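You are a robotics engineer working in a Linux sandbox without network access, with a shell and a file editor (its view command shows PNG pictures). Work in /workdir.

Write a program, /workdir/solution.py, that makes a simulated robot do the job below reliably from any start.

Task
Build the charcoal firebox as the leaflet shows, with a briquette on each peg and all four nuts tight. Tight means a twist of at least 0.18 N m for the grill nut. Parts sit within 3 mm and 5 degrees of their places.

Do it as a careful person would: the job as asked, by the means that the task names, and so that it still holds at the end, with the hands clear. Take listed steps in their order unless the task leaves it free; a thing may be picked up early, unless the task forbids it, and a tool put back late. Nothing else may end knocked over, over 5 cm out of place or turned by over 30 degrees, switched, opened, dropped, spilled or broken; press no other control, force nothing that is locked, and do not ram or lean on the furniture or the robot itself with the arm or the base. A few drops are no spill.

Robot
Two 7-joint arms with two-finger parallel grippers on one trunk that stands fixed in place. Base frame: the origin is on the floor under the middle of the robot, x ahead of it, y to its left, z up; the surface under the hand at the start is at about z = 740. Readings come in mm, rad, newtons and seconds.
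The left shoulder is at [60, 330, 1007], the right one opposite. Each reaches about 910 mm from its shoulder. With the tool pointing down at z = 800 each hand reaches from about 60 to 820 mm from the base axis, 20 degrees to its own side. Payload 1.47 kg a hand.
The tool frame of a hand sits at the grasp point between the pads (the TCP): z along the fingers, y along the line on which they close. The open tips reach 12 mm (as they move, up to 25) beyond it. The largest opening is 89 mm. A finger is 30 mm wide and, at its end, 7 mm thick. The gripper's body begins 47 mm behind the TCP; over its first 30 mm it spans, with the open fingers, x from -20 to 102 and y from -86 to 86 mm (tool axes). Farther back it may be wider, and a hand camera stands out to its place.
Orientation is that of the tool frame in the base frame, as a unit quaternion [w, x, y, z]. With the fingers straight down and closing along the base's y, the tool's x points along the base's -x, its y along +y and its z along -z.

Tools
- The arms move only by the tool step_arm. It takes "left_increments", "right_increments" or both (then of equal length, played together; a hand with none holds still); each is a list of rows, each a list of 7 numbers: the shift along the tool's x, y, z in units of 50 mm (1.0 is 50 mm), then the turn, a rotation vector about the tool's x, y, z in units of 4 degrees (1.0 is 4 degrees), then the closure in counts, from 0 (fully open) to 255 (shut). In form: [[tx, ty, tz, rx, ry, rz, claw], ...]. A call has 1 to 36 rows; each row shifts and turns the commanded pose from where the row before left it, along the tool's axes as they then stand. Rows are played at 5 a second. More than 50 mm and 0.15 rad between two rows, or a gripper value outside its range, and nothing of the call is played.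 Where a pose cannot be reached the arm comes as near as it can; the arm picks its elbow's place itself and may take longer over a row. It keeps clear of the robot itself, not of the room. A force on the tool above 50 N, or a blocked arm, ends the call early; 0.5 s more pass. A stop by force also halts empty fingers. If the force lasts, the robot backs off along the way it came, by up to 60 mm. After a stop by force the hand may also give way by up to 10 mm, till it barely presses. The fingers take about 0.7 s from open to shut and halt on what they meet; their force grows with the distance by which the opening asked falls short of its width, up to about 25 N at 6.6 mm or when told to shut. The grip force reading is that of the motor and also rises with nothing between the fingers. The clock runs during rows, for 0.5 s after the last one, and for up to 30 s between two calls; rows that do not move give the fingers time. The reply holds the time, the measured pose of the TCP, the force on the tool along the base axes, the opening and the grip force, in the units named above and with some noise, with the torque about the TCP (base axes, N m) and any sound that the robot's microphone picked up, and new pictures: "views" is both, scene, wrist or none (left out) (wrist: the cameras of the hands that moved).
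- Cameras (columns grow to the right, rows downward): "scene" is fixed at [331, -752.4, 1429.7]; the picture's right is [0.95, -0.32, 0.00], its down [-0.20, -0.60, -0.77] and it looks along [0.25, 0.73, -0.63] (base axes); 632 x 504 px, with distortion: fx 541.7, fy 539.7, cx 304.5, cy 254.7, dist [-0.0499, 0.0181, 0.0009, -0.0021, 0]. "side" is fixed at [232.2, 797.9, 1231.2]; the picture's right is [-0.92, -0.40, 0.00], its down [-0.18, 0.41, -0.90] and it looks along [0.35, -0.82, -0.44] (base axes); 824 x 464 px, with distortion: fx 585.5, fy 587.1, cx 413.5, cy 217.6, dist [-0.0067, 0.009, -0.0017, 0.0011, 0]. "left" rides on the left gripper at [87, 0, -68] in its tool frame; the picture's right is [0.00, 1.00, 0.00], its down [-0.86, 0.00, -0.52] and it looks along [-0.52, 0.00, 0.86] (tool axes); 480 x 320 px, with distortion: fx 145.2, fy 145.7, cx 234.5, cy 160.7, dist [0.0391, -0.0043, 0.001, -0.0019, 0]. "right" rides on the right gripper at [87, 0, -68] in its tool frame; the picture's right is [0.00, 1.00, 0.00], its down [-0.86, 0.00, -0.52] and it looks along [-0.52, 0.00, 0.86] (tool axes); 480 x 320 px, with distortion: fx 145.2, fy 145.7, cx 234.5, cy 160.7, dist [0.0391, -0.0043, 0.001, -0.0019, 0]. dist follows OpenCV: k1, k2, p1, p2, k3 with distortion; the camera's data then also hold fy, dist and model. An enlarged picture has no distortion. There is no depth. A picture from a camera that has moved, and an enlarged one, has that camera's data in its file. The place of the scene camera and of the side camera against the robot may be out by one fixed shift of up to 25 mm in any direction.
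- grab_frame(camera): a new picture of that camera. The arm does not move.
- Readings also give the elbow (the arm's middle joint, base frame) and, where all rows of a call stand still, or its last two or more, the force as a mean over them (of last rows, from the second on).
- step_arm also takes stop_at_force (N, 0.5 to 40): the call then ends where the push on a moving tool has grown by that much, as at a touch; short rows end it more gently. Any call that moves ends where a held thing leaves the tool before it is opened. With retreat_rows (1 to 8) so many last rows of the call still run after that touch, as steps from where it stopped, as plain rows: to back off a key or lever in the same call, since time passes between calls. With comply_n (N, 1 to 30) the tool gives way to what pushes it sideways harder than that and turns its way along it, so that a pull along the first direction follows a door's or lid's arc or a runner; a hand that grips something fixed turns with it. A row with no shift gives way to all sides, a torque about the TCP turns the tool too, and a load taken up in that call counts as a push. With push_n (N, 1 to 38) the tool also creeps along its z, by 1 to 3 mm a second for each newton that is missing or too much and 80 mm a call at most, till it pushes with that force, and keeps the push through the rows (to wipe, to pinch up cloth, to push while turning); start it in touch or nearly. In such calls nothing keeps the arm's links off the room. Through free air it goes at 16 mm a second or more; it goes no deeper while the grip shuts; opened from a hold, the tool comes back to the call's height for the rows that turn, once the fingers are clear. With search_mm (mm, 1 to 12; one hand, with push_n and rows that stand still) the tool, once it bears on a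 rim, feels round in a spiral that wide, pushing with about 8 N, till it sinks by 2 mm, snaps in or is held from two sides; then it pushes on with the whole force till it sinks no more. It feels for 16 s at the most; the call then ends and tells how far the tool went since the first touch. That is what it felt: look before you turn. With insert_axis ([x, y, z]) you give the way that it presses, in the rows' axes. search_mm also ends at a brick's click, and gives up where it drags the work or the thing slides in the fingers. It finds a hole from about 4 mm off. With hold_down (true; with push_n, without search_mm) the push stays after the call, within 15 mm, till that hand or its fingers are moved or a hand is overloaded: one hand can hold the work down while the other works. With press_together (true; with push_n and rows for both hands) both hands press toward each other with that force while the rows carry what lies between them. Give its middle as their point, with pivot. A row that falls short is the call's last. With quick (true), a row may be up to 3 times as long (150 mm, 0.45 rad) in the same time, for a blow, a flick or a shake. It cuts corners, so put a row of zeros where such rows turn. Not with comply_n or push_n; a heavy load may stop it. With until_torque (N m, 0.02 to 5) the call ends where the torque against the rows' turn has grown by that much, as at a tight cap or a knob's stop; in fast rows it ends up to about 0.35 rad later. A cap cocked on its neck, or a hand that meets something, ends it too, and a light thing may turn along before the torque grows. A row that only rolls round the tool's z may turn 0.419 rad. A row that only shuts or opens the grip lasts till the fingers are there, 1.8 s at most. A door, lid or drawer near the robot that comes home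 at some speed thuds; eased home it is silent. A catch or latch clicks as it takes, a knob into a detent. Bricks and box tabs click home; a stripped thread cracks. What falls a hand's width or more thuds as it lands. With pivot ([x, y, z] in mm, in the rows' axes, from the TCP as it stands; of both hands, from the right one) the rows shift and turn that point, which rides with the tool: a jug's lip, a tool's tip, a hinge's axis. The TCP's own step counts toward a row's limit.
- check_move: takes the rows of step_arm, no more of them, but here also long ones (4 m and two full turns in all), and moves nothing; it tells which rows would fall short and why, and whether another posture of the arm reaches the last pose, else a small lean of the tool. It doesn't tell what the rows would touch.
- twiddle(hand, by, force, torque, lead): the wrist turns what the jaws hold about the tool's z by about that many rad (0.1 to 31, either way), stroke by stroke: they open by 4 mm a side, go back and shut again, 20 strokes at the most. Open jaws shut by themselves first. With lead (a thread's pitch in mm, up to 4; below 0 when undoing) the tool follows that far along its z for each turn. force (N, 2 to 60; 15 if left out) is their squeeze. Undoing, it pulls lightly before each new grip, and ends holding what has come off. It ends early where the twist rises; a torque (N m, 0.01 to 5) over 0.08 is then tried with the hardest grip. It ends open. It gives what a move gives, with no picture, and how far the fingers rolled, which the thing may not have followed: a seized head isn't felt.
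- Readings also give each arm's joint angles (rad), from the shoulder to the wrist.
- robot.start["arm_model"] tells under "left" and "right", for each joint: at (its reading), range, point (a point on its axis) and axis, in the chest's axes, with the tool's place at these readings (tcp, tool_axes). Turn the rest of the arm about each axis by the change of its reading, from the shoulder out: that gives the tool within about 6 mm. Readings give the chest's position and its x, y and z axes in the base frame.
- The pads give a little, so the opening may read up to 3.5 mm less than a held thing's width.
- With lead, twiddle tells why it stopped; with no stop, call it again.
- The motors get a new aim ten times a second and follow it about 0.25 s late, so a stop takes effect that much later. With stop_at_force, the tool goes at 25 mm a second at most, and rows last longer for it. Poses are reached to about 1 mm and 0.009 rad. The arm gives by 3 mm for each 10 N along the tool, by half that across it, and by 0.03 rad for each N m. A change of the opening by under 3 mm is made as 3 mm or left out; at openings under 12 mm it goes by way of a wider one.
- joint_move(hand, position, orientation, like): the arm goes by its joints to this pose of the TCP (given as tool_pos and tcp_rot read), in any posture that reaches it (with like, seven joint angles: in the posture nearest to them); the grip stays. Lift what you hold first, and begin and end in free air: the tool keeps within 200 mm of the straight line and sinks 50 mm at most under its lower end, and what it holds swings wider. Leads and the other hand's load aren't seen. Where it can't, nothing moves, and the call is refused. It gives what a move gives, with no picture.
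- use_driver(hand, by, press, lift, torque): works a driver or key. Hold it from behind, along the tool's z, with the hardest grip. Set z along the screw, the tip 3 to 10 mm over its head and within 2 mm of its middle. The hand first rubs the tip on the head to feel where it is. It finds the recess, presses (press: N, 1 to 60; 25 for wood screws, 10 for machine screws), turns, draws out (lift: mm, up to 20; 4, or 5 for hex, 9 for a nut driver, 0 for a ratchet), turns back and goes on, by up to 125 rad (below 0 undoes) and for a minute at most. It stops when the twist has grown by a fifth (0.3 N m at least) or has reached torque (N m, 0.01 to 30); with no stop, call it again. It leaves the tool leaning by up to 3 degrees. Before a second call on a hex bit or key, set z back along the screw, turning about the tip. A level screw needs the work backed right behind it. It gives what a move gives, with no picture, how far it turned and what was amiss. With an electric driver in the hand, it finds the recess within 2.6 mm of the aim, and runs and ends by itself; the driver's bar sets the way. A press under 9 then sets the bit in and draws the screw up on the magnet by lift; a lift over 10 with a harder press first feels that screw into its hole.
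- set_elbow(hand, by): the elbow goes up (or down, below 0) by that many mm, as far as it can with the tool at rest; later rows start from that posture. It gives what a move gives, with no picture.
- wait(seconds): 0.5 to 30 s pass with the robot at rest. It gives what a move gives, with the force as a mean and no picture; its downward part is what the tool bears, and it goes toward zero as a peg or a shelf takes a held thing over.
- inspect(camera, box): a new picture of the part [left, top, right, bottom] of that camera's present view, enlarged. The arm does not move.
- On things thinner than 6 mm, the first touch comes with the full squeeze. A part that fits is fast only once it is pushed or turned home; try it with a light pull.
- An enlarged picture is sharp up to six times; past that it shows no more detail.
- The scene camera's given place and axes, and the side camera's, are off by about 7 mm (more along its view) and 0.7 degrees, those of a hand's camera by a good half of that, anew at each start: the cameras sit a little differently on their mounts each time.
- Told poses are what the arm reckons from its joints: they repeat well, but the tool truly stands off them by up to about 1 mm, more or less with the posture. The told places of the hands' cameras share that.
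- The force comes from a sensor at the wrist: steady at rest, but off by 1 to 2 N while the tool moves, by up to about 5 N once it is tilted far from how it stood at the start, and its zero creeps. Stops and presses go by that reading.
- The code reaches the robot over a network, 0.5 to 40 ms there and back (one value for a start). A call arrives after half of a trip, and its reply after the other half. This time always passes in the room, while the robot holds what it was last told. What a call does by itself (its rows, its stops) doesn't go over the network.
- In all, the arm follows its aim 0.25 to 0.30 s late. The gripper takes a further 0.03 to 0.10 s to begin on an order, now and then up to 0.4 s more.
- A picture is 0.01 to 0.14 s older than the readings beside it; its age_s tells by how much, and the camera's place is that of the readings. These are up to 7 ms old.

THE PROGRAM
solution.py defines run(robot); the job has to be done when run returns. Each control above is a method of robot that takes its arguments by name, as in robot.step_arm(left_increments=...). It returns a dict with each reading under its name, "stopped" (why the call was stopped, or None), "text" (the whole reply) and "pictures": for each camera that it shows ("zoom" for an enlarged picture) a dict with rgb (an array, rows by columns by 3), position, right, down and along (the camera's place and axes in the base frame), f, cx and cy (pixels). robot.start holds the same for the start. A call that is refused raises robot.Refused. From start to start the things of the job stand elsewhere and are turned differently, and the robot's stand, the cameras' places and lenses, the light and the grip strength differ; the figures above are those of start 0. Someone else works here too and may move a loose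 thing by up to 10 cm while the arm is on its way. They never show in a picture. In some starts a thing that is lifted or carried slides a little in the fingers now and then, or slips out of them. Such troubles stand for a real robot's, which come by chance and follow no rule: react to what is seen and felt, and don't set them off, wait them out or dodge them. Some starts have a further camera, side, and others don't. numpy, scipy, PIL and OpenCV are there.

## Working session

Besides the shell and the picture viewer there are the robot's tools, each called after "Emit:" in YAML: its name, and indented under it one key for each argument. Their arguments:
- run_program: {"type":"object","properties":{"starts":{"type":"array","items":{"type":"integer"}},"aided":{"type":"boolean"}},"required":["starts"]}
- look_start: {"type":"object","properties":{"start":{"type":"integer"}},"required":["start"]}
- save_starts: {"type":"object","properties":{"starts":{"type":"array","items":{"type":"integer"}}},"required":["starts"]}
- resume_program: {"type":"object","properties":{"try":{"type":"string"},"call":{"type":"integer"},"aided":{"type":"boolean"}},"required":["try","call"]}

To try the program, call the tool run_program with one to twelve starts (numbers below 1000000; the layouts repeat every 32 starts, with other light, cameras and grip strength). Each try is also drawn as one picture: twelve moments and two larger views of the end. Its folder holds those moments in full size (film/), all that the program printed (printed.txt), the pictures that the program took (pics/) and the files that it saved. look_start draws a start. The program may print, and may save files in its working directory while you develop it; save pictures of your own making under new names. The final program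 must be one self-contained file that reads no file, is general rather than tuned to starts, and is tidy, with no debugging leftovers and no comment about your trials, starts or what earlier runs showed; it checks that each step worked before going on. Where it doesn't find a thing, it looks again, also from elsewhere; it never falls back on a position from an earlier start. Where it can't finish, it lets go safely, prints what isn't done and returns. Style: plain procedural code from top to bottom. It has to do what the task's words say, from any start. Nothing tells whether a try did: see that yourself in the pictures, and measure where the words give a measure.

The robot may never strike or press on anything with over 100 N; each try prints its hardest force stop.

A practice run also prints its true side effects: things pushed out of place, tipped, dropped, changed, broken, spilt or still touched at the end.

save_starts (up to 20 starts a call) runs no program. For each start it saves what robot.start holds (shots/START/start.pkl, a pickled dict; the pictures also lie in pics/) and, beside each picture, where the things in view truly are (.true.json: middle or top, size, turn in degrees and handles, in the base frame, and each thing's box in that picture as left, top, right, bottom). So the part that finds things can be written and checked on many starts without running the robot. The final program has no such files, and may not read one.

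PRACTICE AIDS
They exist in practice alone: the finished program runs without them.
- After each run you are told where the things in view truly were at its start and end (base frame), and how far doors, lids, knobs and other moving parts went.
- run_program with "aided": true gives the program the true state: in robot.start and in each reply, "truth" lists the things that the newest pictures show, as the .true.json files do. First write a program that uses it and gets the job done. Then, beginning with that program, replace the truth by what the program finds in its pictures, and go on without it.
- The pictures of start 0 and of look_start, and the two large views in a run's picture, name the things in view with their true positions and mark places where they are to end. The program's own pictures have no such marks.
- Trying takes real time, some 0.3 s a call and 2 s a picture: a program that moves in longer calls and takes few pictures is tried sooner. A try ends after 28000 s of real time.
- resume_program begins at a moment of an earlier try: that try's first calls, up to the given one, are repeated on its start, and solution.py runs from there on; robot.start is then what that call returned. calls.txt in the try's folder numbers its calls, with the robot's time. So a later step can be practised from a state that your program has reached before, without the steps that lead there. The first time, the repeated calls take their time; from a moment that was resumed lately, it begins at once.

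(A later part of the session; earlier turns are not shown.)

```bash
cd /workdir && cat src/60_grips.py
```

```text
# ---------------------------------------------------------------- choosing grips and moves

ACROSS, ALONG = vec(1, 0, 0), vec(0, 1, 0)
HOVER, APPROACH, MOST_LEAN = 45.0, 22.0, 57.0
TABLE_TOP = {"name": "table", "pose": frame()}
AIR = {"name": "air"}
MEETING = vec(400, 0, 980)
SETBACKS = []  # the hand, the grip and the part's spot each time that the present step went wrong


def grips(width, axis, point, leans, depths, toward=-UP, margin=7.0, cost=0.0):
    """Ways to hold a part: closing along axis, the fingertips so deep beyond the point, at each lean."""
    ways = []
    for lean, side, (rank, depth) in itertools.product(leans, (1, -1), enumerate(depths)):
        y, z = side * axis, turn(math.radians(lean) * axis) @ toward
        pose = frame(vec(*point) + z * (depth - tip_reach(width)), np.c_[np.cross(y, z), y, z])
        ways.append({"holding": pose, "taking": pose, "width": width, "slack": 2.5, "margin": margin,
                     "cost": cost + 3 * rank + 0.1 * abs(lean)})
    return ways


def both_ways(*leans):
    return sorted({sign * lean for lean in leans for sign in (1, -1)}, key=abs)


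def panel_grips():
    """A far panel is pinched with the tool askew, and swings into line as it leaves its slot."""
    hinge = frame((0, 0, 80))
    return grips(2, ALONG, (0, 0, 76), both_ways(0, 8, 16, 24), (22, 12), margin=8) + [
        dict(way, taking=hinge @ frame(R=rot_x(skew)) @ inverse(hinge) @ way["holding"], slack=9.0,
             cost=way["cost"] + 10 + abs(skew) / 2)
        for way in grips(2, ALONG, (0, 0, 80), both_ways(0, 12), (8,), margin=9) for skew in both_ways(7, 13, 19)]


def rim_grips(outwards, skews):
    """Ways to pinch a panel by its faces at these edges, with the tool askew by each of these angles."""
    ways = []
    for out, share, lean, skew in itertools.product(outwards, (0, 1, -1), both_ways(0, 25, 50), skews):
        along, half = np.cross(out, ALONG), vec(55.5, 0, 44)
        point = vec(0, 0, 44) + out * half + share * along * (half - 25)
        deepest = 10 * math.cos(math.radians(lean)) + 16 * abs(math.sin(math.radians(lean)))
        hinge, spread = frame(point - out * deepest / 2), deepest * abs(math.sin(math.radians(skew)))
        swung = hinge @ frame(R=turn(math.radians(skew) * along)) @ inverse(hinge)
        ways += [dict(way, taking=swung @ way["holding"], slack=2.5 + spread, lengthwise=True) for way in
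                 grips(2, ALONG, point, (lean,), (10,), -out, 5 + spread / 2, 2 * abs(share) + abs(skew) / 2)]
    return ways


def span_grips():
    """Ways to pinch a panel that lies level but raised, between its top and bottom edges."""
    return [dict(way, lengthwise=True) for face, x in itertools.product((1, -1), (0, 10, -10, 20, -20)) for way in
            grips(88, UP, (x, face, 44), both_ways(0, 8, 16), (5.5,), -face * ALONG, 0.4, 30 + abs(abs(x) - 10) / 4)]


def corner_grips(width, corners_at, depths, margin, cost=0.0):
    """Ways to hold a part with one corner of each pad, given as: lean, which corner, and its y and z."""
    return [way for lean, side, y, z in corners_at for way in
            grips(width, ACROSS, vec(0, y, z) - rot_x(lean) @ (16 * side * ALONG), (lean,), depths, -UP, margin, cost)]


def knob_grips():
    """The slide by its knob, with the fingers just clear of its face."""
    from_above = [(lean, 1, -3, 40) for lean in (15, 30, 5, 45, 60)]
    from_the_front = [(75, 1, -3, 46), (90, 1, -3, 50), (105, -1, -3, 35), (120, -1, -3, 38), (140, -1, -3, 44)]
    return corner_grips(14, from_above, (0, -3), 5) + corner_grips(14, from_the_front, (0, -3), 5, 15)


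GRIPS = {
    "ash pan": grips(2, ALONG, (0, -44, 12), both_ways(0, 8), (6, 4)),
    "grate": grips(78.8, unit(vec(1, 1, 0)), (0, 0, 26), both_ways(0, 10, 20), (10, 6), margin=5),
    "briquette": grips(33, ACROSS, (0, 0, 30), both_ways(0, 10, 20, 30, 40), (9, 4, -1))
    + grips(38, ALONG, (0, 0, 22), both_ways(30, 45, 60, 90), (10, 5), cost=15),
    "post": grips(18, ACROSS, (0, 0, 88), both_ways(0, 8, 16, 24, 32), (22, 14))
    + grips(18, ACROSS, (0, 0, 70), both_ways(45, 55, 90), (4, 1, -2), cost=20),
    "side panel": panel_grips(),
    "front panel": panel_grips(),
    "slide": knob_grips()
    + grips(64, ACROSS, (0, 0, 38), both_ways(0, 25, 45, 55, 65), (8, 5.5, 3), toward=-ALONG, cost=10),
    "grill": grips(43.2, ALONG, (0, 0, 2.5), both_ways(0, 6, 12), (5,), margin=3.2)
    + grips(43.2, ALONG, (0, 19, 2.5), both_ways(0, 6, 12), (5,), margin=3.2, cost=8),
    "nut": grips(25.5, ACROSS, (0, 0, 9), (0, 20, 40, 50, 65, 90, 135, 180), (5, 2), margin=6)
    + grips(25.5, ACROSS, (0, 9, 9), (0, 180), (5, 2), margin=6, cost=15)
    + corner_grips(25.5, [(145, 1, -3, 13.3), (135, 1, -3, 13.3)], (0,), 6, 15),
}

# How a panel can be lifted once it has fallen, and how the other hand can then take it over.
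SKEWS = both_ways(0, 15, 30, 45)
RESCUES = {"side panel": rim_grips((UP, ACROSS, -ACROSS, -UP), SKEWS) + span_grips(),
           "front panel": rim_grips((UP, ACROSS, -ACROSS), SKEWS) + span_grips()
           + grips(72, ACROSS, (0, -3, 30), both_ways(0, 8, 16), (1,), ALONG, 6, 15)}
TAKEOVERS = rim_grips((UP, ACROSS, -ACROSS), (0,))

# How each part can be set down on the table, to be taken afresh, and what that costs.
SET_DOWN = {
    "ash pan": [(0, spun(LEVEL, 90, 45))],
    "grate": [(0, spun(LEVEL, 90, 45))],
    "grill": [(0, spun(LEVEL, 180, 45))],
    "briquette": [(0, LEVEL), (20, spun([rot_y(90)], 180, 45))],
    "post": [(0, spun([rot_x(90)], 360, 45))],
    "slide": [(10, spun([rot_x(65)], 360, 45)), (25, spun([rot_x(-90)], 360, 45))],
    "nut": [(0, LEVEL), (40, spun([rot_x(90)], 360, 90))],
}


def strain(hand, T, rise, most_lean=MOST_LEAN):
    """A cost for working at this pose and so far above it; infinite where the arm cannot."""
    lean = math.degrees(math.atan2(math.hypot(T[0, 2], T[1, 2]), -T[2, 2]))
    if lean > most_lean:
        return math.inf
    spare = min(spare_reach(hand, T), spare_reach(hand, shifted(T, rise * UP)))
    twist = abs(lean_and_roll(hand, T)[1] - 180)
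    if spare < 6 or twist > 150 or cramped(hand, T):
        return math.inf
    return 0.2 * lean + 0.03 * twist + 0.2 * max(0.0, twist - 115) + 0.6 * max(0.0, 25 - spare) \
        + 0.8 * max(0.0, 10 - wrist_bend(hand, T))


def options_at(part, base, place, rise, cost=0.0):
    """The part at this place on the base, in each of the turns in which it looks the same."""
    return [{"base": base, "place": place @ S, "pose": base["pose"] @ place @ S, "rise": rise, "cost": cost}
            for S in part["alike"]]


def ranked(hand, grip, options):
    costs = [(o["cost"] + strain(hand, o["pose"] @ grip, o["rise"]), o) for o in options]
    return sorted([pair for pair in costs if pair[0] < math.inf], key=lambda pair: pair[0])


def roomiest(choices, grip, width, margins, around):
    """Of the ranked options, the best that leaves the fingers room: (cost, option, opening)."""
    best = (math.inf, None, None)
    for (cost, option), (rank, margin) in itertools.product(choices, enumerate(margins)):
        if cost + 3 * rank < best[0]:
            T, wide = option["pose"] @ grip, min(max(width + 2 * margin, 13), FULL_OPENING)
            room = min(clearance(T, gripper(wide), around), clearance(T, gripper(width), around),
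                       clearance(shifted(T, 15 * UP), gripper(wide), around))
            total = cost + 3 * rank + 5 * max(0.0, 3.5 - room)
            if room > 0.8 and total < best[0]:
                best = (total, option, wide)
    return best


def setback(hand, way):
    return sum((4 + 8 * (way is failed)) * (hand == by) for by, failed, _ in SETBACKS)


def plan_move(part, goals, hands=HANDS):
    """The best hand and grip to take the part from where it is to one of the goals, or None."""
    around = surroundings(without(THINGS, part.get("stands for", part)))
    starts = options_at(part, TABLE_TOP, part["pose"], HOVER)
    plan = {"cost": math.inf}
    for way, hand in itertools.product(sorted(GRIPS[part["name"]], key=lambda way: way["cost"]), hands):
        cost = way["cost"] + setback(hand, way)
        ends = ranked(hand, way["holding"], goals) if cost < plan["cost"] else []
        begins = ranked(hand, way["taking"], starts) if ends else []
        if not begins or cost + begins[0][0] + ends[0][0] >= plan["cost"]:
            continue
        taking, start, width = roomiest(begins, way["taking"], way["width"],
                                        sorted({way["margin"], min(way["margin"], 4.0)}, reverse=True), around)
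        if cost + taking + ends[0][0] < plan["cost"]:
            leaving, goal, _ = roomiest(ends, way["holding"], way["width"], [3.0], around)
            if cost + taking + leaving < plan["cost"]:
                plan = {"cost": cost + taking + leaving, "hand": hand, "way": way, "start": start["pose"],
                        "goal": goal, "opening": width}
    return plan if plan["cost"] < math.inf else None


def free_spot(part, keep_off=(), near=(400, 0)):
    """A bare spot of the table, by default handy for both arms, with room for the part and a hand around it."""
    spots = np.array([(x, y, TABLE + 4) for x in range(330, 561, 15) for y in range(-330, 421, 15)], float)
    spots = spots[spots[:, 0] > FIELD[ON_TABLE][:, 0].min() + 80 + part["radius"]]
    others = solids_of(without(THINGS, part) + list(keep_off))
    room = np.min([distances(spots + height * UP, others) for height in (0, 20)], 0) - part["radius"]
    return spots[np.argmax(np.minimum(room, 70) - 0.1 * np.linalg.norm(spots[:, :2] - near, axis=1))]


def on_table(part, pose, cost):
    """How the part may be let go to rest at this pose; a nut may fall a little, to leave the fingers room."""
    return [option for drop in ((0, 5, 8, 12) if part["name"] == "nut" else (0,))
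            for option in options_at(part, TABLE_TOP, shifted(pose, drop * UP), 30, cost + drop)]


def stopovers(part, keep_off=()):
    """Where the part can be set down between two grips: how it then rests, and how it may be let go."""
    name, spot, stops = part["name"], free_spot(part, keep_off), []
    for cost, turns in SET_DOWN.get(name, []):
        stops += [(pose, on_table(part, pose, cost)) for pose in [resting(name, R, spot, TABLE) for R in turns]]
    for base, slot in free_slots(name, part):
        stops.append((base["pose"] @ slot, options_at(part, base, slot, 16 + APPROACH)))
    return stops


def ways_back(part):
    return [option for _, options in stopovers(part) for option in options]


def drawn_back(T, distance):
    return T @ frame((0, 0, -distance))


def plan_rescue(part, hands):
    """The best hand and grip to lift a fallen panel, or None."""
    around, slots, choices = surroundings(without(THINGS, part)), ways_back(part), []
    for way, hand in itertools.product(RESCUES[part["name"]], hands):
        T = part["pose"] @ way["taking"]
        cost = way["cost"] + setback(hand, way) + max(strain(hand, T, HOVER), strain(hand, drawn_back(T, HOVER), 20))
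        if cost < math.inf:
            choices.append((cost + 20 * (not ranked(hand, way["holding"], slots)), hand, way, T))
    plan = {"cost": math.inf}
    for cost, hand, way, T in sorted(choices, key=lambda choice: choice[0]):
        wide = min(max(way["width"] + 2 * way["margin"], 13), FULL_OPENING)
        if cost < plan["cost"] and clearance(T, gripper(wide), around) > -2:
            room = min(clearance(drawn_back(T, back), gripper(wide), around) for back in (0, 15, 30, HOVER))
            total = cost + 5 * max(0.0, 3.5 - room)
            if room > -2 and total < plan["cost"]:
                plan = {"cost": total, "hand": hand, "way": way, "start": part["pose"], "goal": {"base": AIR},
                        "opening": wide}
    return plan if plan["cost"] < math.inf else None


def plan_meeting(giver, goals):
    """Where the giver's panel can pass to the other hand, so that this can bring it to one of the goals.

    Returns the giver's pose, the other hand's grip and its goal.
    """
    part, taker, choices = HELD[giver], OTHER[giver], []
    given, around = inverse(part["grip"]), surroundings(without(THINGS, part))
    for way in TAKEOVERS:
        ends = ranked(taker, way["holding"], goals)
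        axes = [given[:3, 2], way["holding"][:3, 2]][::1 if giver == "left" else -1]
        if not ends or not 50 < angle_between(*axes) < 160:
            continue
        for pitch, yaw in itertools.product((0, -25, 25), (0, -30, 30)):
            inward = [rot_z(yaw) @ rot_y(pitch) @ vec(0, side, -1) for side in (-1, 1)]
            R = Rotation.align_vectors(inward, axes)[0].as_matrix()
            pose = frame(MEETING - R @ part["middle"], R)
            cost = way["cost"] + ends[0][0] + abs(pitch) / 5 + abs(yaw) / 5 \
                + strain(giver, pose @ given, 0, 80) + strain(taker, pose @ way["holding"], 0, 80)
            choices.append((cost, pose, way, ends))
    for cost, pose, way, ends in sorted(choices, key=lambda choice: choice[0]):
        giving = surroundings([hand_as_thing(pose @ given, min(part["width"] + 12, FULL_OPENING))])
        if cost < math.inf and all(clearance(drawn_back(pose @ way["holding"], back), gripper(20), giving) > 6
                                   for back in (0, 25, 50)):
            goal = roomiest(ends, way["holding"], way["width"], [3.0], around)[1]
            if goal:
                return pose @ given, way["holding"], goal
    raise Trouble(f"the {part['name']} cannot pass from hand to hand")


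def next_move(part, goals, hands=HANDS):
    """The first of up to three moves that bring the part to one of the goals, or None."""
    if part["name"] in RESCUES and part["pose"][2, 2] < 0.99:
        return plan_rescue(part, hands) or plan_rescue(part, HANDS)
    for moves in (1, 2, 3):
        plan = plan_move(part, goals, hands) or plan_move(part, goals)
        if plan or moves == 3:
            return plan
        onward = [(plan_move({**part, "pose": pose, "stands for": part}, goals), options)
                  for pose, options in stopovers(part)]
        goals = [dict(o, cost=o["cost"] + then["cost"]) for then, options in onward if then for o in options]


def any_move(part):
    """A move that takes the part, however it lies, to a bare spot where it can settle afresh; or None."""
    spot = free_spot(part, [part])
    poses = [resting(part["name"], rot_z(a) @ part["pose"][:3, :3], spot, TABLE) for a in range(45, 360, 45)]
    return plan_move(part, [o for pose in poses for o in on_table(part, pose, 0)]) if part["name"] in SET_DOWN else None


def ways_out(part):
    """Level shifts along which the part can slide, those that bring it into the open first."""
    points, ways = apply(part["pose"], part["cloud"]), []
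    walls = [solid for solid in solids_of(without(THINGS, part)) if solid[1][:, 2].max() > points[:, 2].min() + 3]
    at_first = min(0.0, distances(points, walls).min())
    for azimuth, length in itertools.product(range(0, 360, 10), (45, 80, 120)):
        shift = rot_z(azimuth) @ (length, 0, 0)
        room = [distances(points + share * shift, walls).min() for share in np.linspace(0.1, 1, length // 10)]
        if min(room) > at_first - 2 and (centre(part) + shift)[0] > FIELD[ON_TABLE][:, 0].min() + 80 + part["radius"]:
            ways.append((0.1 * length - min(room[-1], 35) - 0.2 * min(np.mean(room), 35), shift))
    return [shift for _, shift in sorted(ways, key=lambda way: way[0])]


def plan_drag(part):
    """The hand, its pose and the shift with which fingertips on the part's top slide it into the open; or None."""
    plumb = centre(part) + np.arange(-60, 60, 0.5)[:, None] * UP
    top = plumb[np.flatnonzero(distances(plumb, solids_of([part])) < 1)[-1]]
    around, fingers, stances = surroundings(without(THINGS, part)), gripper(0), []
    for yaw, (lean, aside) in itertools.product(range(0, 360, 10), ((0, 0), (0, 5), (0, -5), (20, -4), (-20, 4),
                                                                    (40, -4), (-40, 4))):
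        R = rot_z(yaw) @ rot_x(lean) @ DOWN
        tips = corners_of(fingers) @ R.T
        T = frame(top + rot_z(yaw) @ (aside * ALONG) - tips[tips[:, 2] < tips[:, 2].min() + 0.5].mean(0), R)
        room = min(clearance(shifted(T, height * UP), fingers, around) for height in (0, 25))
        if room > 1:
            stances += [(strain(hand, T, HOVER) + abs(aside) + 5 * max(0.0, 4 - room), hand, T) for hand in HANDS]
    stances.sort(key=lambda stance: stance[0])
    for shift, (cost, hand, T) in itertools.product(ways_out(part)[:12], stances):
        if cost + strain(hand, shifted(T, shift), HOVER) < math.inf \
                and all(clearance(shifted(T, share * shift), fingers, around) > 1 for share in np.linspace(1, 0.1, 8)):
            return hand, T, shift
    return None
```

```bash
cd /workdir && cat src/70_handling.py
```

```text
# ---------------------------------------------------------------- handling parts

OVERHEAD = rot_y(-16) @ downward(180)
WIDE = [115, 35, 355, 195]


def set_opening(hand, width):
    CLAW[hand] = float(np.clip(round((FULL_OPENING - width) / 0.35), 0, 255))
    command("step_arm", **{hand + "_increments": still(hand)})


def shut(hand):
    CLAW[hand] = 255.0
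    command("step_arm", **{hand + "_increments": still(hand, 2)})


def feel(hand, goal, step, limit):
    """Goes straight to the goal in short rows; returns whether a push of so many newtons ended that."""
    stopped = play({hand: line(hand, tool(hand), goal, step)}, stop_at_force=limit)
    say("feel", hand, stopped, np.round(tool(hand)[:3, 3] - goal[:3, 3], 1), force(hand))
    return bool(stopped)


def adjust(hand, goal, points=np.zeros((1, 3)), within=0.3):
    """Brings points that ride with the tool over their places at the goal; returns whether the way was free."""
    for tries in range(5):
        here, there = apply(tool(hand), points), apply(goal, points)
        say("adjust", np.round((there - here).mean(0), 2), np.round(np.abs(there - here)[:, :2].max(), 2), np.round(np.degrees(rotvec(goal[:3, :3] @ tool(hand)[:3, :3].T)), 2))
        twist = rotvec(goal[:3, :3] @ tool(hand)[:3, :3].T)
        if np.linalg.norm(twist[:2]) < 0.01:
            twist[:2] = 0
            if np.linalg.norm((there - here)[:, :2], axis=1).max() < within + 0.06 * tries \
                    and abs((there - here)[:, 2].mean()) < 1.5:
                break
        aim = frame(there.mean(0) - turn(twist) @ here.mean(0), turn(twist)) @ tool(hand)
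        if feel(hand, aim, 5.0, 8):
            return False
    return True


def back_off(hand, height):
    play({hand: line(hand, tool(hand), within_reach(hand, shifted(tool(hand), height * UP)), 15.0)})


def come_down(hand, goal):
    """Takes the hand to a pose over its work, the last stretch by feel."""
    travel({hand: shifted(goal, 20 * UP)})
    if feel(hand, goal, 5.0, 7):
        back_off(hand, 25)


def park(hand):
    travel({hand: parking(hand)})


def make_room(hand, *spots):
    """Sends the other hand away if it is near one of the spots where this hand is to work."""
    other = OTHER[hand]
    side = 1 if other == "left" else -1
    for spot in spots:
        away = tool(other)[:3, 3] - spot
        if np.hypot(*away[:2]) < 260 or away[1] * side < 60:
            park(other)
            return


def views_of(hand, part, directions, distance, facing=None):
    """Pictures of the part by the hand's camera, from as near to each of these directions as it gets."""
    make_room(hand, centre(part))
    pictures = []
    for wanted in directions:
        pose = viewpoint(hand, centre(part), wanted, distance, facing, seen_through=[part])
        if pose is not None:
            travel({hand: pose}, exactly=False)
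            pictures.append(photo_of(hand, corners(part), 22))
    if not pictures:
        raise Trouble(f"the {hand} hand finds no place to see the {part['name']} from")
    return pictures


def look_down(spots, height=1140.0):
    """Wide pictures from above; spots gives, for each hand, the point to look down on."""
    travel({hand: within_reach(hand, frame(vec(*spot, height) - OVERHEAD @ CAMERA[:3, 3], OVERHEAD), 15)
            for hand, spot in spots.items()}, exactly=False)
    return [photo(hand, WIDE) for hand in spots]


def refit(part, pictures):
    """Fits a loose part afresh near its known place; returns whether the pictures show it there."""
    forget(part)
    name, pose = part["name"], part["pose"]
    in_slot = "panel" in name and pose[2, 2] > 0.99
    guesses = leans_in_slot(name, frame(pose[:3, 3], rot_z(heading(pose[:, 0])))) if in_slot else [pose]
    trials = settle(name, best_poses(part, guesses, grid(1.5, 6, 6, 3), pictures, 1.5) + [pose], pictures)
    if name in MOVABLE:
        trials.append(find_at(name, centre(part), pictures, 12))
    if name == "nut" and max(trial["support"] for trial in trials) < 0.55:
        tumbled = [frame(centre(part) - R @ part["middle"], R) for R in EVERY_TILT]
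        trials += settle(name, best_poses(part, tumbled, grid(2.0, 14, 14, 10), pictures, 2.0, keep=4), pictures)
    best = best_of(trials, pictures,
                   lambda trial: 0.06 * (in_slot and angle_between(trial["pose"][:3, 2], UP) < SLOT_PLAY[name] + 1))
    right_way_up(best, pictures)
    found = is_there(best, pictures, 0.48 if name == "nut" else 0.42)
    THINGS.append(part)
    say("refit", part["name"], [round(t["support"], 2) for t in trials], np.round(centre(best) - centre(part), 1), fmt(best["pose"]))
    show("refit", pictures, [best], [part])
    if found:
        part["pose"] = best["pose"]
    return found


def examine(hand, part, facing):
    """Looks at a loose part closely from two sides; returns the pictures."""
    toward_arm = heading(LINK[hand] - centre(part))
    sides = [direction(toward_arm + 70, 25), direction(toward_arm - 70, 25)]
    if part["name"] == "slide":
        edge = heading(part["pose"][:3, 0])
        sides = [direction(edge + 90, 45), direction(edge - 90, 45)]
    pictures = views_of(hand, part, sides, 170 + part["radius"], facing)
    if not refit(part, pictures):
        raise Lost(f"the {part['name']} is not where it was", part)
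    return pictures


def straddle(hand, grasp):
    """Brings fingers that open barely wider than a flat part round it: first one, which nudges it along, then both."""
    finger = frame((0, FULL_OPENING / 2, tip_reach(FULL_OPENING)))
    poses = [grasp @ finger @ frame((0, outside, -above), rot_x(tilt)) @ inverse(finger)
             for outside, above, tilt in ((3, 15, 6), (3, 0, 6), (-2, 0, 6), (-6, 0, 0))]
    return adjust(hand, poses[0], within=0.7) and not any(feel(hand, pose, 1.0, 7) for pose in poses[1:])


def reach_for(hand, part, way, pictures=()):
    """Brings the open fingers round the part, after a last look at it from just above."""
    make_room(hand, centre(part))
    grasp = part["pose"] @ way["taking"]
    across = (part["pose"] @ way["holding"])[:3, 1]
    out = -grasp[:3, 2] if "lengthwise" in way else unit(UP - across * across[2])
    come_down(hand, shifted(grasp, HOVER * out))
    last = photo_of(hand, corners(part))
    before = part["pose"]
    pictures = [p for p in pictures if p["hand"] == hand] + [last]
    refine(part, doubt(1.5, 1.5 if len(pictures) > 1 else 0.2),
           best_poses(part, [part["pose"]], grid(1.0, 4, 4, 2), [last], 1.0), pictures,
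           [1.0] * (len(pictures) - 1) + [0.1])
    say("last look", round(support(part, [last]), 2), np.round(gap(part["pose"], before), 1))
    show("last", [last], [part])
    if support(part, [last]) < 0.33:
        raise Lost(f"the {part['name']} is not under the hand", part)
    grasp = part["pose"] @ way["taking"]
    if way["margin"] < 1:
        arrived = straddle(hand, grasp)
    else:
        arrived = adjust(hand, shifted(grasp, (HOVER - 10) * out), within=0.7) \
            and not feel(hand, shifted(grasp, 5 * out), 5.0, 7) and not feel(hand, grasp, 1.7, 7)
    if not arrived:
        feel(hand, shifted(tool(hand), 25 * out), 5.0, 15)
        raise Trouble(f"the fingers met something on their way down to the {part['name']}")


def take(part, plan, pictures):
    """Picks the part up as planned."""
    hand, way = plan["hand"], plan["way"]
    part["pose"] = plan["start"]
    set_opening(hand, plan["opening"])
    reach_for(hand, part, way, pictures)
    shut(hand)
    say("shut", opening(hand), way["width"])
    if not -3.5 < opening(hand) - way["width"] < way["slack"] or opening(hand) < EMPTY:
        set_opening(hand, plan["opening"])
        feel(hand, drawn_back(tool(hand), 25 * ("lengthwise" in way)), 5.0, 15)
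        raise Trouble(f"the fingers missed the {part['name']}")
    swing_back = (part["pose"] @ (np.eye(4) - way["taking"] @ inverse(way["holding"])))[:3, 3] * (1, 1, 0)
    swing_back *= "lengthwise" not in way
    part.update(grip=inverse(way["holding"]), width=way["width"])
    HELD[hand] = part
    play({hand: [shifted(tool(hand), lift * UP + min(1.0, (lift / 14) ** 2) * swing_back) for lift in range(3, 25, 3)]},
         stop_at_force=18)
    back_off(hand, 25)
    if not glance(hand):
        raise Trouble(f"the {part['name']} has turned in the fingers")


def trust(hand, pictures):
    """How far each camera may stand off its told place, as reckoned from this hand."""
    return [0.05 if picture["hand"] == hand else 1.0 for picture in pictures]


def in_fingers(hand):
    return doubt((1.5, 0.7, 1.5), (1.0, 1.5, 1.0), tool(hand)[:3, :3])


def swayed(hand, pictures, most, turn_step, shifts, step):
    """The likeliest poses of the held part, if it has turned between the pads by so much and slid by these shifts."""
    part, pad = HELD[hand], tool(hand) @ frame((0, 0, tip_reach(opening(hand)) - 10))
    turned = [pad @ frame(R=rot_y(a)) @ inverse(pad) @ part["pose"] for a in range(-most, most + 1, turn_step)]
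    return best_poses(part, turned, shifts @ pad[:3, :3].T, pictures, step)


def check_grip(hand, pictures):
    """Measures how the part sits in the fingers; returns whether it is still turned about as it was."""
    check_load(hand)
    part = HELD[hand]
    before, pad = part["pose"], tool(hand) @ frame((0, 0, tip_reach(opening(hand)) - 10))
    poses = swayed(hand, pictures, 42, 3, grid(1.5, 24, 0, 27), 1.5)
    refine(part, in_fingers(hand), poses, pictures, trust(hand, pictures))
    right_way_up(part, pictures, trust(hand, pictures))
    slip = inverse(pad) @ part["pose"] @ inverse(before) @ pad
    say("grip", np.round(slip[:3, 3], 1), np.round(np.degrees(rotvec(slip[:3, :3])), 1), round(part["support"], 2))
    part["grip"] = inverse(tool(hand)) @ part["pose"]
    show("grip", pictures, [part])
    return gap(before, part["pose"])[1] < 25


def glance(hand):
    """Checks the grip by the hand's own camera, unless that sees a panel edge-on."""
    edge_on = "panel" in HELD[hand]["name"] and HELD[hand]["width"] < 10
    return edge_on or check_grip(hand, [photo_of(hand, corners(HELD[hand]), 25)])


def let_go(hand):
    """Opens the fingers and lifts them clear; as they stand between the grill's bars, they feel whether it stayed."""
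    part = HELD.pop(hand)
    set_opening(hand, max(part["width"] + 6.5, 13))
    back_off(hand, HOVER)
    if part["name"] == "grill":
        shut(hand)
        if opening(hand) > EMPTY:
            HELD[hand] = part
            raise Trouble("the grill came up with the fingers")


def drag_clear(part):
    """Presses shut fingertips on a part that is hemmed in and slides it into the open."""
    plan = part["name"] not in RESCUES and plan_drag(part)
    if not plan:
        raise Trouble(f"no hand gets at the {part['name']}")
    hand, T, shift = plan
    say("drag", hand, fmt(T @ frame(R=DOWN)), np.round(shift))
    make_room(hand, centre(part))
    shut(hand)
    come_down(hand, shifted(T, 25 * UP))
    if adjust(hand, shifted(T, 15 * UP), within=0.7) and feel(hand, shifted(T, -4 * UP), 1.0, 3):
        play({hand: [tool(hand)] * 4 + line(hand, tool(hand), shifted(tool(hand), shift), 4.0)},
             push_n=5.0, insert_axis=(-tool(hand)[2, :3]).tolist())
        say("dragged", np.round((tool(hand) - T)[:3, 3], 1), force(hand))
        part["pose"] = shifted(part["pose"], shift)
    back_off(hand, HOVER)


def hand_over(giver, goals):
    """Passes a panel to the other hand, in a grip that suits one of the goals; returns that goal."""
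    part, taker = HELD[giver], OTHER[giver]
    park(taker)
    travel({giver: plan_meeting(giver, goals)[0]})
    face = max((part["pose"][:3, 1], -part["pose"][:3, 1]), key=lambda normal: normal @ (-1, 0, 2))
    pose = viewpoint(taker, centre(part), face, 260, seen_through=[part])
    travel({taker: parking(taker) if pose is None else pose}, exactly=False)
    check_grip(giver, [photo_of(hand, corners(part), 30) for hand in HANDS])
    park(taker)
    meeting, holding, goal = plan_meeting(giver, goals)
    travel({giver: meeting})
    set_opening(taker, 20)
    grasp = part["pose"] @ holding
    travel({taker: drawn_back(grasp, 70)})
    say("meeting", fmt(meeting @ frame(R=DOWN)), fmt(grasp @ frame(R=DOWN)), joints(giver), joints(taker))
    if not feel(taker, drawn_back(grasp, 25), 5.0, 6) and adjust(taker, drawn_back(grasp, 25), within=1.0) \
            and not feel(taker, grasp, 3.0, 5):
        shut(taker)
        say("taken", opening(taker), force(taker), force(giver))
    if EMPTY < opening(taker) < 5:
        part.update(grip=inverse(holding), width=2)
        HELD[taker] = HELD.pop(giver)
    free = giver if taker in HELD else taker
    set_opening(free, min(opening(free) + 12, FULL_OPENING))
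    feel(free, drawn_back(tool(free), 70), 5.0, 12)
    park(free)
    if taker not in HELD:
        raise Trouble(f"the {taker} hand missed the {part['name']}")
    return goal
```

```bash
cd /workdir && cat src/80_building.py
```

```text
# ---------------------------------------------------------------- putting parts in

# How far above its seat each part first meets what guides it, and what that is.
ENTRY = {"ash pan": 4, "grate": 7, "briquette": 26, "post": 14, "side panel": 90, "front panel": 90, "slide": 42,
         "grill": 16, "nut": 11.6 - THREAD}
GUIDES = {"grate": "ash pan", "briquette": "grate", "side panel": "post", "front panel": "post",
          "slide": "front panel", "grill": "post", "nut": "post"}
PLATES = ("side panel", "front panel", "slide")
PITCH, TIGHT = 1.0, 0.2
ASIDE = [frame((x, y, 0)) for x, y in ((0, 0), (1.2, 0), (-1.2, 0), (0, 1.2), (0, -1.2))]
ASIDE_OF_PLATES = [frame((0, y, 0), rot_z(a)) for y, a in
                   ((0, 0), (0.6, 0), (-0.6, 0), (0, 0.9), (0, -0.9), (1.2, 0), (-1.2, 0), (1.9, 0), (-1.9, 0))]


def find_firebox_again(hand):
    """Looks from above for the firebox, first around its old place and then all over the table."""
    park(OTHER[hand])
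    spot = centre(hearth())[:2]
    pictures = [p for aside in ((-110, 30), (10, -30)) for p in look_down({hand: spot + aside})]
    keep("firebox", pictures)
    if not find_firebox(pictures) and not any(find_firebox(survey(*manner)) for manner in SURVEYS):
        raise Trouble("the hearth is not to be found")


def find_base_again(hand, base):
    """Lifts the held part away and looks from above for what it is to go into."""
    back_off(hand, HOVER)
    if base is hearth():
        find_firebox_again(OTHER[hand])
    else:
        park(hand)
        rack = named("rack")[0]
        find_again_with_load(rack, look_down({"left": centre(rack)[:2] - (60, 0)}))


def guides_of(name, place):
    reach = {"nut": 10, "side panel": 70, "front panel": 70}.get(name, 100)
    return [part for part in built()
            if part["name"] == GUIDES.get(name) and np.linalg.norm((part["place"] - place)[:2, 3]) < reach]


def guided(pose, guides):
    """The pose, shifted and turned as far as its guides stand off their places."""
    if not guides:
        return pose
    due, found = [], []
    for part in guides:
        top = part["corners"][part["corners"][:, 2] > part["corners"][:, 2].max() - 45]
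        due.append(apply(nearest_alike(part, hearth()["pose"] @ part["place"]), top)[:, :2] @ (1, 1j))
        found.append(apply(part["pose"], top)[:, :2] @ (1, 1j))
    due, found = np.concatenate(due), np.concatenate(found)
    R = rot_z(np.angle(np.vdot(due - due.mean(), found - found.mean()), deg=True))
    return frame(vec(found.mean().real, found.mean().imag, 0) - R @ vec(due.mean().real, due.mean().imag, 0), R) @ pose


def watch(hand, seat, rise):
    """Sets the other hand's camera where it sees this hand's part go in, from its own side."""
    other, part = OTHER[hand], HELD[hand]
    side, T = 1 if other == "left" else -1, seat @ inverse(part["grip"])
    azimuth = side * np.clip(120 + wrap(side * heading(T[:3, 1]) - 120, 180), 75, 140)
    target = apply(seat, part["middle"])
    target[2] = apply(seat, part["corners"])[:, 2].min() + rise - 8
    working = [hand_as_thing(shifted(T, height * UP), part["width"], 10.0) for height in (0, rise, rise + 80)]
    pose = viewpoint(other, target, direction(azimuth, 55), 330, avoid=working, seen_through=built() + [part])
    travel({other: parking(other) if pose is None else pose}, exactly=False)


def locate(base, parts, pictures, hand, least=0.36):
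    """Measures the base, these parts on it and what the hand holds, all against each other.

    Returns whether the pictures show the base near where it was.
    """
    held, astray = [HELD[hand]] if hand in HELD else [], trust(hand, pictures)
    before = base["pose"] = frame(base["pose"][:3, 3], rot_z(heading(base["pose"][:, 0])))
    whole = firebox() if base is hearth() else dict(base, members=[base])
    turned = [before @ frame(R=rot_z(a)) for a in (-1.5, 0, 1.5)]
    poses = best_poses(whole, turned, grid(0.8, 6, 6, 0), pictures, 0.8, keep=2, most=300)
    if refine(whole, doubt((1.5, 1.5, 0.5), (0.1, 0.1, 0.5)), poses, pictures, astray) < least:
        say("base lost", whole["support"]); show("lost", pictures, [whole])
        return False
    base["pose"], seen = whole["pose"], whole["support"]
    follow_hearth()
    for picture in pictures:
        picture.update(told=shifted(picture["told"], picture["shift"]), shift=np.zeros(3))
    near = np.minimum(astray, 0.3)
    for part in parts:
        refine(part, doubt((1, 1, 0.5), 1), best_poses(part, [part["pose"]], grid(0.7, 4, 4, 0), pictures, 0.7),
               pictures, near)
    for part in held:
        refine(part, in_fingers(hand), swayed(hand, pictures, 4, 1, grid(0.7, 3, 1, 3), 0.7), pictures, near)
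    whole = firebox(parts) if base is hearth() else whole
    fit([whole] + parts + held, [doubt((0.7, 0.7, 0.4), (0.1, 0.1, 0.3))] + [doubt((1, 1, 0.5), 1)] * len(parts)
        + [in_fingers(hand)] * len(held), pictures, (2, 1.5, 1, 1), astray)
    base["pose"] = whole["pose"]
    for part in parts:
        part["sits"] = inverse(base["pose"]) @ part["pose"]
    follow_hearth()
    for part in held:
        part["grip"] = inverse(tool(hand)) @ part["pose"]
    say("build", np.round(gap(before, base["pose"]), 2), round(seen, 2), [round(support(p, pictures), 2) for p in parts + held], np.round(pictures[-1]["shift"], 1), [np.round((p["sits"] - p["place"])[:3, 3], 1) for p in parts if "place" in p])
    show("build", pictures, [whole] + parts + held)
    return True


def check_room(hand, seat):
    """Makes sure that the hand, as it now holds the part, can bring it to this seat."""
    part = HELD[hand]
    T = seat @ inverse(part["grip"])
    room = clearance(T, gripper(part["width"]), surroundings(without(THINGS, part)))
    say("room", round(room, 1), round(spare_reach(hand, T)))
    if not can_reach(hand, T, 0.0) or room < -0.5:
        raise Trouble(f"the {part['name']} sits badly in the fingers")


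def line_up(hand, goal):
    """Holds the part over its place and measures both by the cameras of both hands.

    Returns the poses in which the part enters its guides and in which it is seated.
    """
    part, base, rise = HELD[hand], goal["base"], goal["rise"]
    guides = guides_of(part["name"], goal["place"]) if base is hearth() else []
    stand_off = frame((0, -8 if part["name"] == "slide" else 0, 0))
    for least in (0.42, 0.37, 0.32):
        seat = base["pose"] @ goal["place"]
        check_room(hand, seat)
        make_room(hand, seat[:3, 3])
        come_down(hand, shifted(seat, rise * UP) @ stand_off @ inverse(part["grip"]))
        watch(hand, seat, rise)
        mouth = apply(seat, part["middle"])
        mouth[2] = corners(part)[:, 2].min() - APPROACH
        pictures = [photo_of(h, np.r_[corners(part), mouth + grid(45, 45, 45, 0)]) for h in (hand, OTHER[hand])]
        if not check_grip(hand, pictures):
            raise Trouble(f"the {part['name']} has turned in the fingers")
        if locate(base, guides, pictures, hand, least if base is hearth() else 0.3):
            seat = base["pose"] @ goal["place"]
            check_room(hand, seat)
            hover = shifted(seat, rise * UP) @ stand_off
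            if max(gap(part["pose"], hover)) > 2.5:
                feel(hand, hover @ inverse(part["grip"]), 5.0, 7)
            entry = shifted(guided(seat, guides), (rise - APPROACH) * UP)
            return entry, guided(seat, guides) if part["name"] in ("slide", "grill", "nut") else seat
        find_base_again(hand, base)
    raise Trouble(f"the {base['name']} is not to be seen under the {part['name']}")


def lower(hand, entry, seat):
    """Lowers the held part, trying a little to each side where it meets a rim; returns whether it is seated."""
    part = HELD[hand]
    height = apply(entry, part["corners"])[:, 2]
    leading = apply(part["grip"], part["corners"][height < height.min() + 3])
    depth = entry[2, 3] - seat[2, 3]
    for aside in ASIDE_OF_PLATES if part["name"] in PLATES else ASIDE:
        above = shifted(entry @ aside, 3 * UP)
        if not adjust(hand, above @ inverse(part["grip"]), leading) and part["pose"][2, 3] > above[2, 3] + 3:
            return False
        lined_up = inverse(above) @ tool(hand)
        met = feel(hand, shifted(above, -(3 + min(7, depth + 2)) * UP) @ lined_up, 1.2, 5)
        say("peck", aside[:2, 3], round(heading(aside[:, 0]), 1), round(part["pose"][2, 3] - entry[2, 3], 1))
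        if part["pose"][2, 3] < entry[2, 3] - min(2.5, depth / 2):
            break
        back_off(hand, above[2, 3] - part["pose"][2, 3])
    else:
        return False
    if not met and depth > 12:
        met = feel(hand, shifted(seat, 4 * UP) @ lined_up, 4.0, 6)
    if not met and depth > 5:
        feel(hand, shifted(seat, -2 * UP) @ lined_up, 1.0, 6)
    say("short", round(part["pose"][2, 3] - seat[2, 3], 1))
    return part["pose"][2, 3] < seat[2, 3] + 2


def check_seat(hand, part, base, place, pictures):
    """Measures a part that lies near its place; on the hearth it counts as built in only if it sits right."""
    if not locate(base, [part], pictures, hand) or not is_there(part, pictures):
        return False
    right_way_up(part, pictures)
    distance, angle = misfit(part, base["pose"] @ place)
    say("seat", part["name"], round(support(part, pictures), 2), round(distance, 1), round(angle, 1))
    if distance > 2.7 or angle > (10 if part["name"] == "nut" else 4.5):
        return False
    if base is hearth():
        part.update(place=place, sits=inverse(base["pose"]) @ part["pose"])
    return True


def put_in(hand, goal):
    """Lowers the held part into its place, lets go, and looks how it sits."""
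    part = HELD[hand]
    for tries in range(3):
        if tries == 2:
            find_base_again(hand, goal["base"])
        entry, seat = line_up(hand, goal)
        if lower(hand, entry, seat):
            let_go(hand)
            part["pose"] = seat
            pictures = [photo_of(h, corners(part), 30) for h in (hand, OTHER[hand])]
            check_seat(hand, part, goal["base"], goal["place"], pictures)
            return
        feel(hand, shifted(tool(hand), max(8.0, entry[2, 3] + 10 - part["pose"][2, 3]) * UP), 4.0, 15)
    raise Trouble(f"the {part['name']} would not go in")


def set_down(hand, goal):
    part = HELD[hand]
    make_room(hand, goal["pose"][:3, 3])
    come_down(hand, shifted(goal["pose"], goal["rise"] * UP) @ inverse(part["grip"]))
    if not glance(hand):
        raise Trouble(f"the {part['name']} has turned in the fingers")
    T = goal["pose"] @ inverse(part["grip"])
    if adjust(hand, shifted(T, 15 * UP), within=1.5) and not feel(hand, shifted(T, 6 * UP), 4.0, 5):
        feel(hand, shifted(T, -1.5 * UP), 1.0, 3)
    let_go(hand)


def deliver(hand, goal):
    if goal["base"] is AIR:
        put_back(hand)
    elif goal["base"] is TABLE_TOP:
        set_down(hand, goal)
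    else:
        put_in(hand, goal)


def put_back(hand):
    """Frees the hand of a part that it cannot put in as it holds it."""
    part = HELD[hand]
    glance(hand)
    grip, around = inverse(part["grip"]), surroundings(without(THINGS, part))
    as_held = options_at(part, TABLE_TOP, resting(part["name"], part["pose"][:3, :3], free_spot(part), TABLE), 30, 200)
    seats = [option for name, place in STEPS[len(built()):][:1] if name == part["name"]
             for option in options_at(part, hearth(), place, ENTRY[name] + APPROACH, 60)]
    options = ways_back(part) + (seats if part["name"] in RESCUES else as_held)
    goal = roomiest(ranked(hand, grip, options), grip, part["width"], [3.0], around)[1]
    if goal is None and part["name"] in RESCUES:
        hand, goal = OTHER[hand], hand_over(hand, options)
    deliver(hand, goal or as_held[0])


def lay_down(hand):
    """Lowers the part, as it is held, on a bare spot nearby till something bears it, and lets go."""
    part = HELD[hand]
    aside = (free_spot(part, near=centre(part)[:2]) - centre(part)) * (1, 1, 0)
    play({hand: route(hand, shifted(tool(hand), aside)) or [tool(hand)]})
    feel(hand, shifted(tool(hand), (TABLE - corners(part)[:, 2].min()) * UP), 4.0, 4)
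    let_go(hand)


def screw_down(hand):
    """Turns the nut between the open fingers till it is tight; returns whether the twist was reached."""
    for lead in (PITCH, PITCH, PITCH, 0.0):
        reply = command("twiddle", hand=hand, by=14.0, lead=lead, torque=TIGHT, force=60.0 if lead == 0 else 15.0)
        say("twiddle", reply["stopped"], reply["text"].split("chest axes")[1].split("\n", 1)[1].replace("\n", " / "))
        if "torque" in (reply["stopped"] or ""):
            reply = command("twiddle", hand=hand, by=1.2, torque=1.3 * TIGHT, force=60.0)
            say("twiddle", reply["stopped"], reply["text"].split("chest axes")[1].split("\n", 1)[1].replace("\n", " / "))
            return True
    return False


def side_views(hand, part):
    """Pictures of a part on the hearth from two sides."""
    toward_arm = heading(LINK[hand] - centre(part))
    slant = 50 if part["name"] == "nut" else 35
    return views_of(hand, part, [direction(toward_arm + a, slant) for a in (-45, 45)], 180 + 1.5 * part["radius"])


def tighten(nut):
    """Screws down a nut that is set on its stud, and looks whether it went all the way."""
    home = shifted(nut["place"], -THREAD * UP)
    way = grips(25.5, ACROSS, (0, 0, 9), (0,), (5.5,))[0]
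    upright = options_at(nut, hearth(), shifted(home, (nut["sits"] - home)[:3, 3]), HOVER)
    choices = [(cost + np.linalg.norm(tool(hand)[:3, 3] - centre(nut)) / 20, hand, option["pose"])
               for hand in HANDS for cost, option in ranked(hand, way["holding"], upright)]
    if not choices:
        raise Trouble("no hand gets at the nut")
    _, hand, nut["pose"] = min(choices, key=lambda choice: choice[0])
    park(OTHER[hand])
    set_opening(hand, 36)
    reach_for(hand, nut, way)
    twisted = screw_down(hand)
    back_off(hand, HOVER)
    pictures = side_views(hand, nut)
    poses = best_poses(nut, [hearth()["pose"] @ home], grid(0.8, 3, 3, 8), pictures, 0.8)
    refine(nut, doubt(1.0, 0.2), poses, pictures)
    nut["sits"] = inverse(hearth()["pose"]) @ nut["pose"]
    locate(hearth(), [nut], pictures, hand)
    say("nut", twisted, round(nut["support"], 2), np.round((nut["sits"] - home)[:3, 3], 1))
    if not twisted or abs(nut["sits"][2, 3] - home[2, 3]) > 2.7:
        raise Trouble("a nut is not tight yet")
    nut["tight"] = True
```

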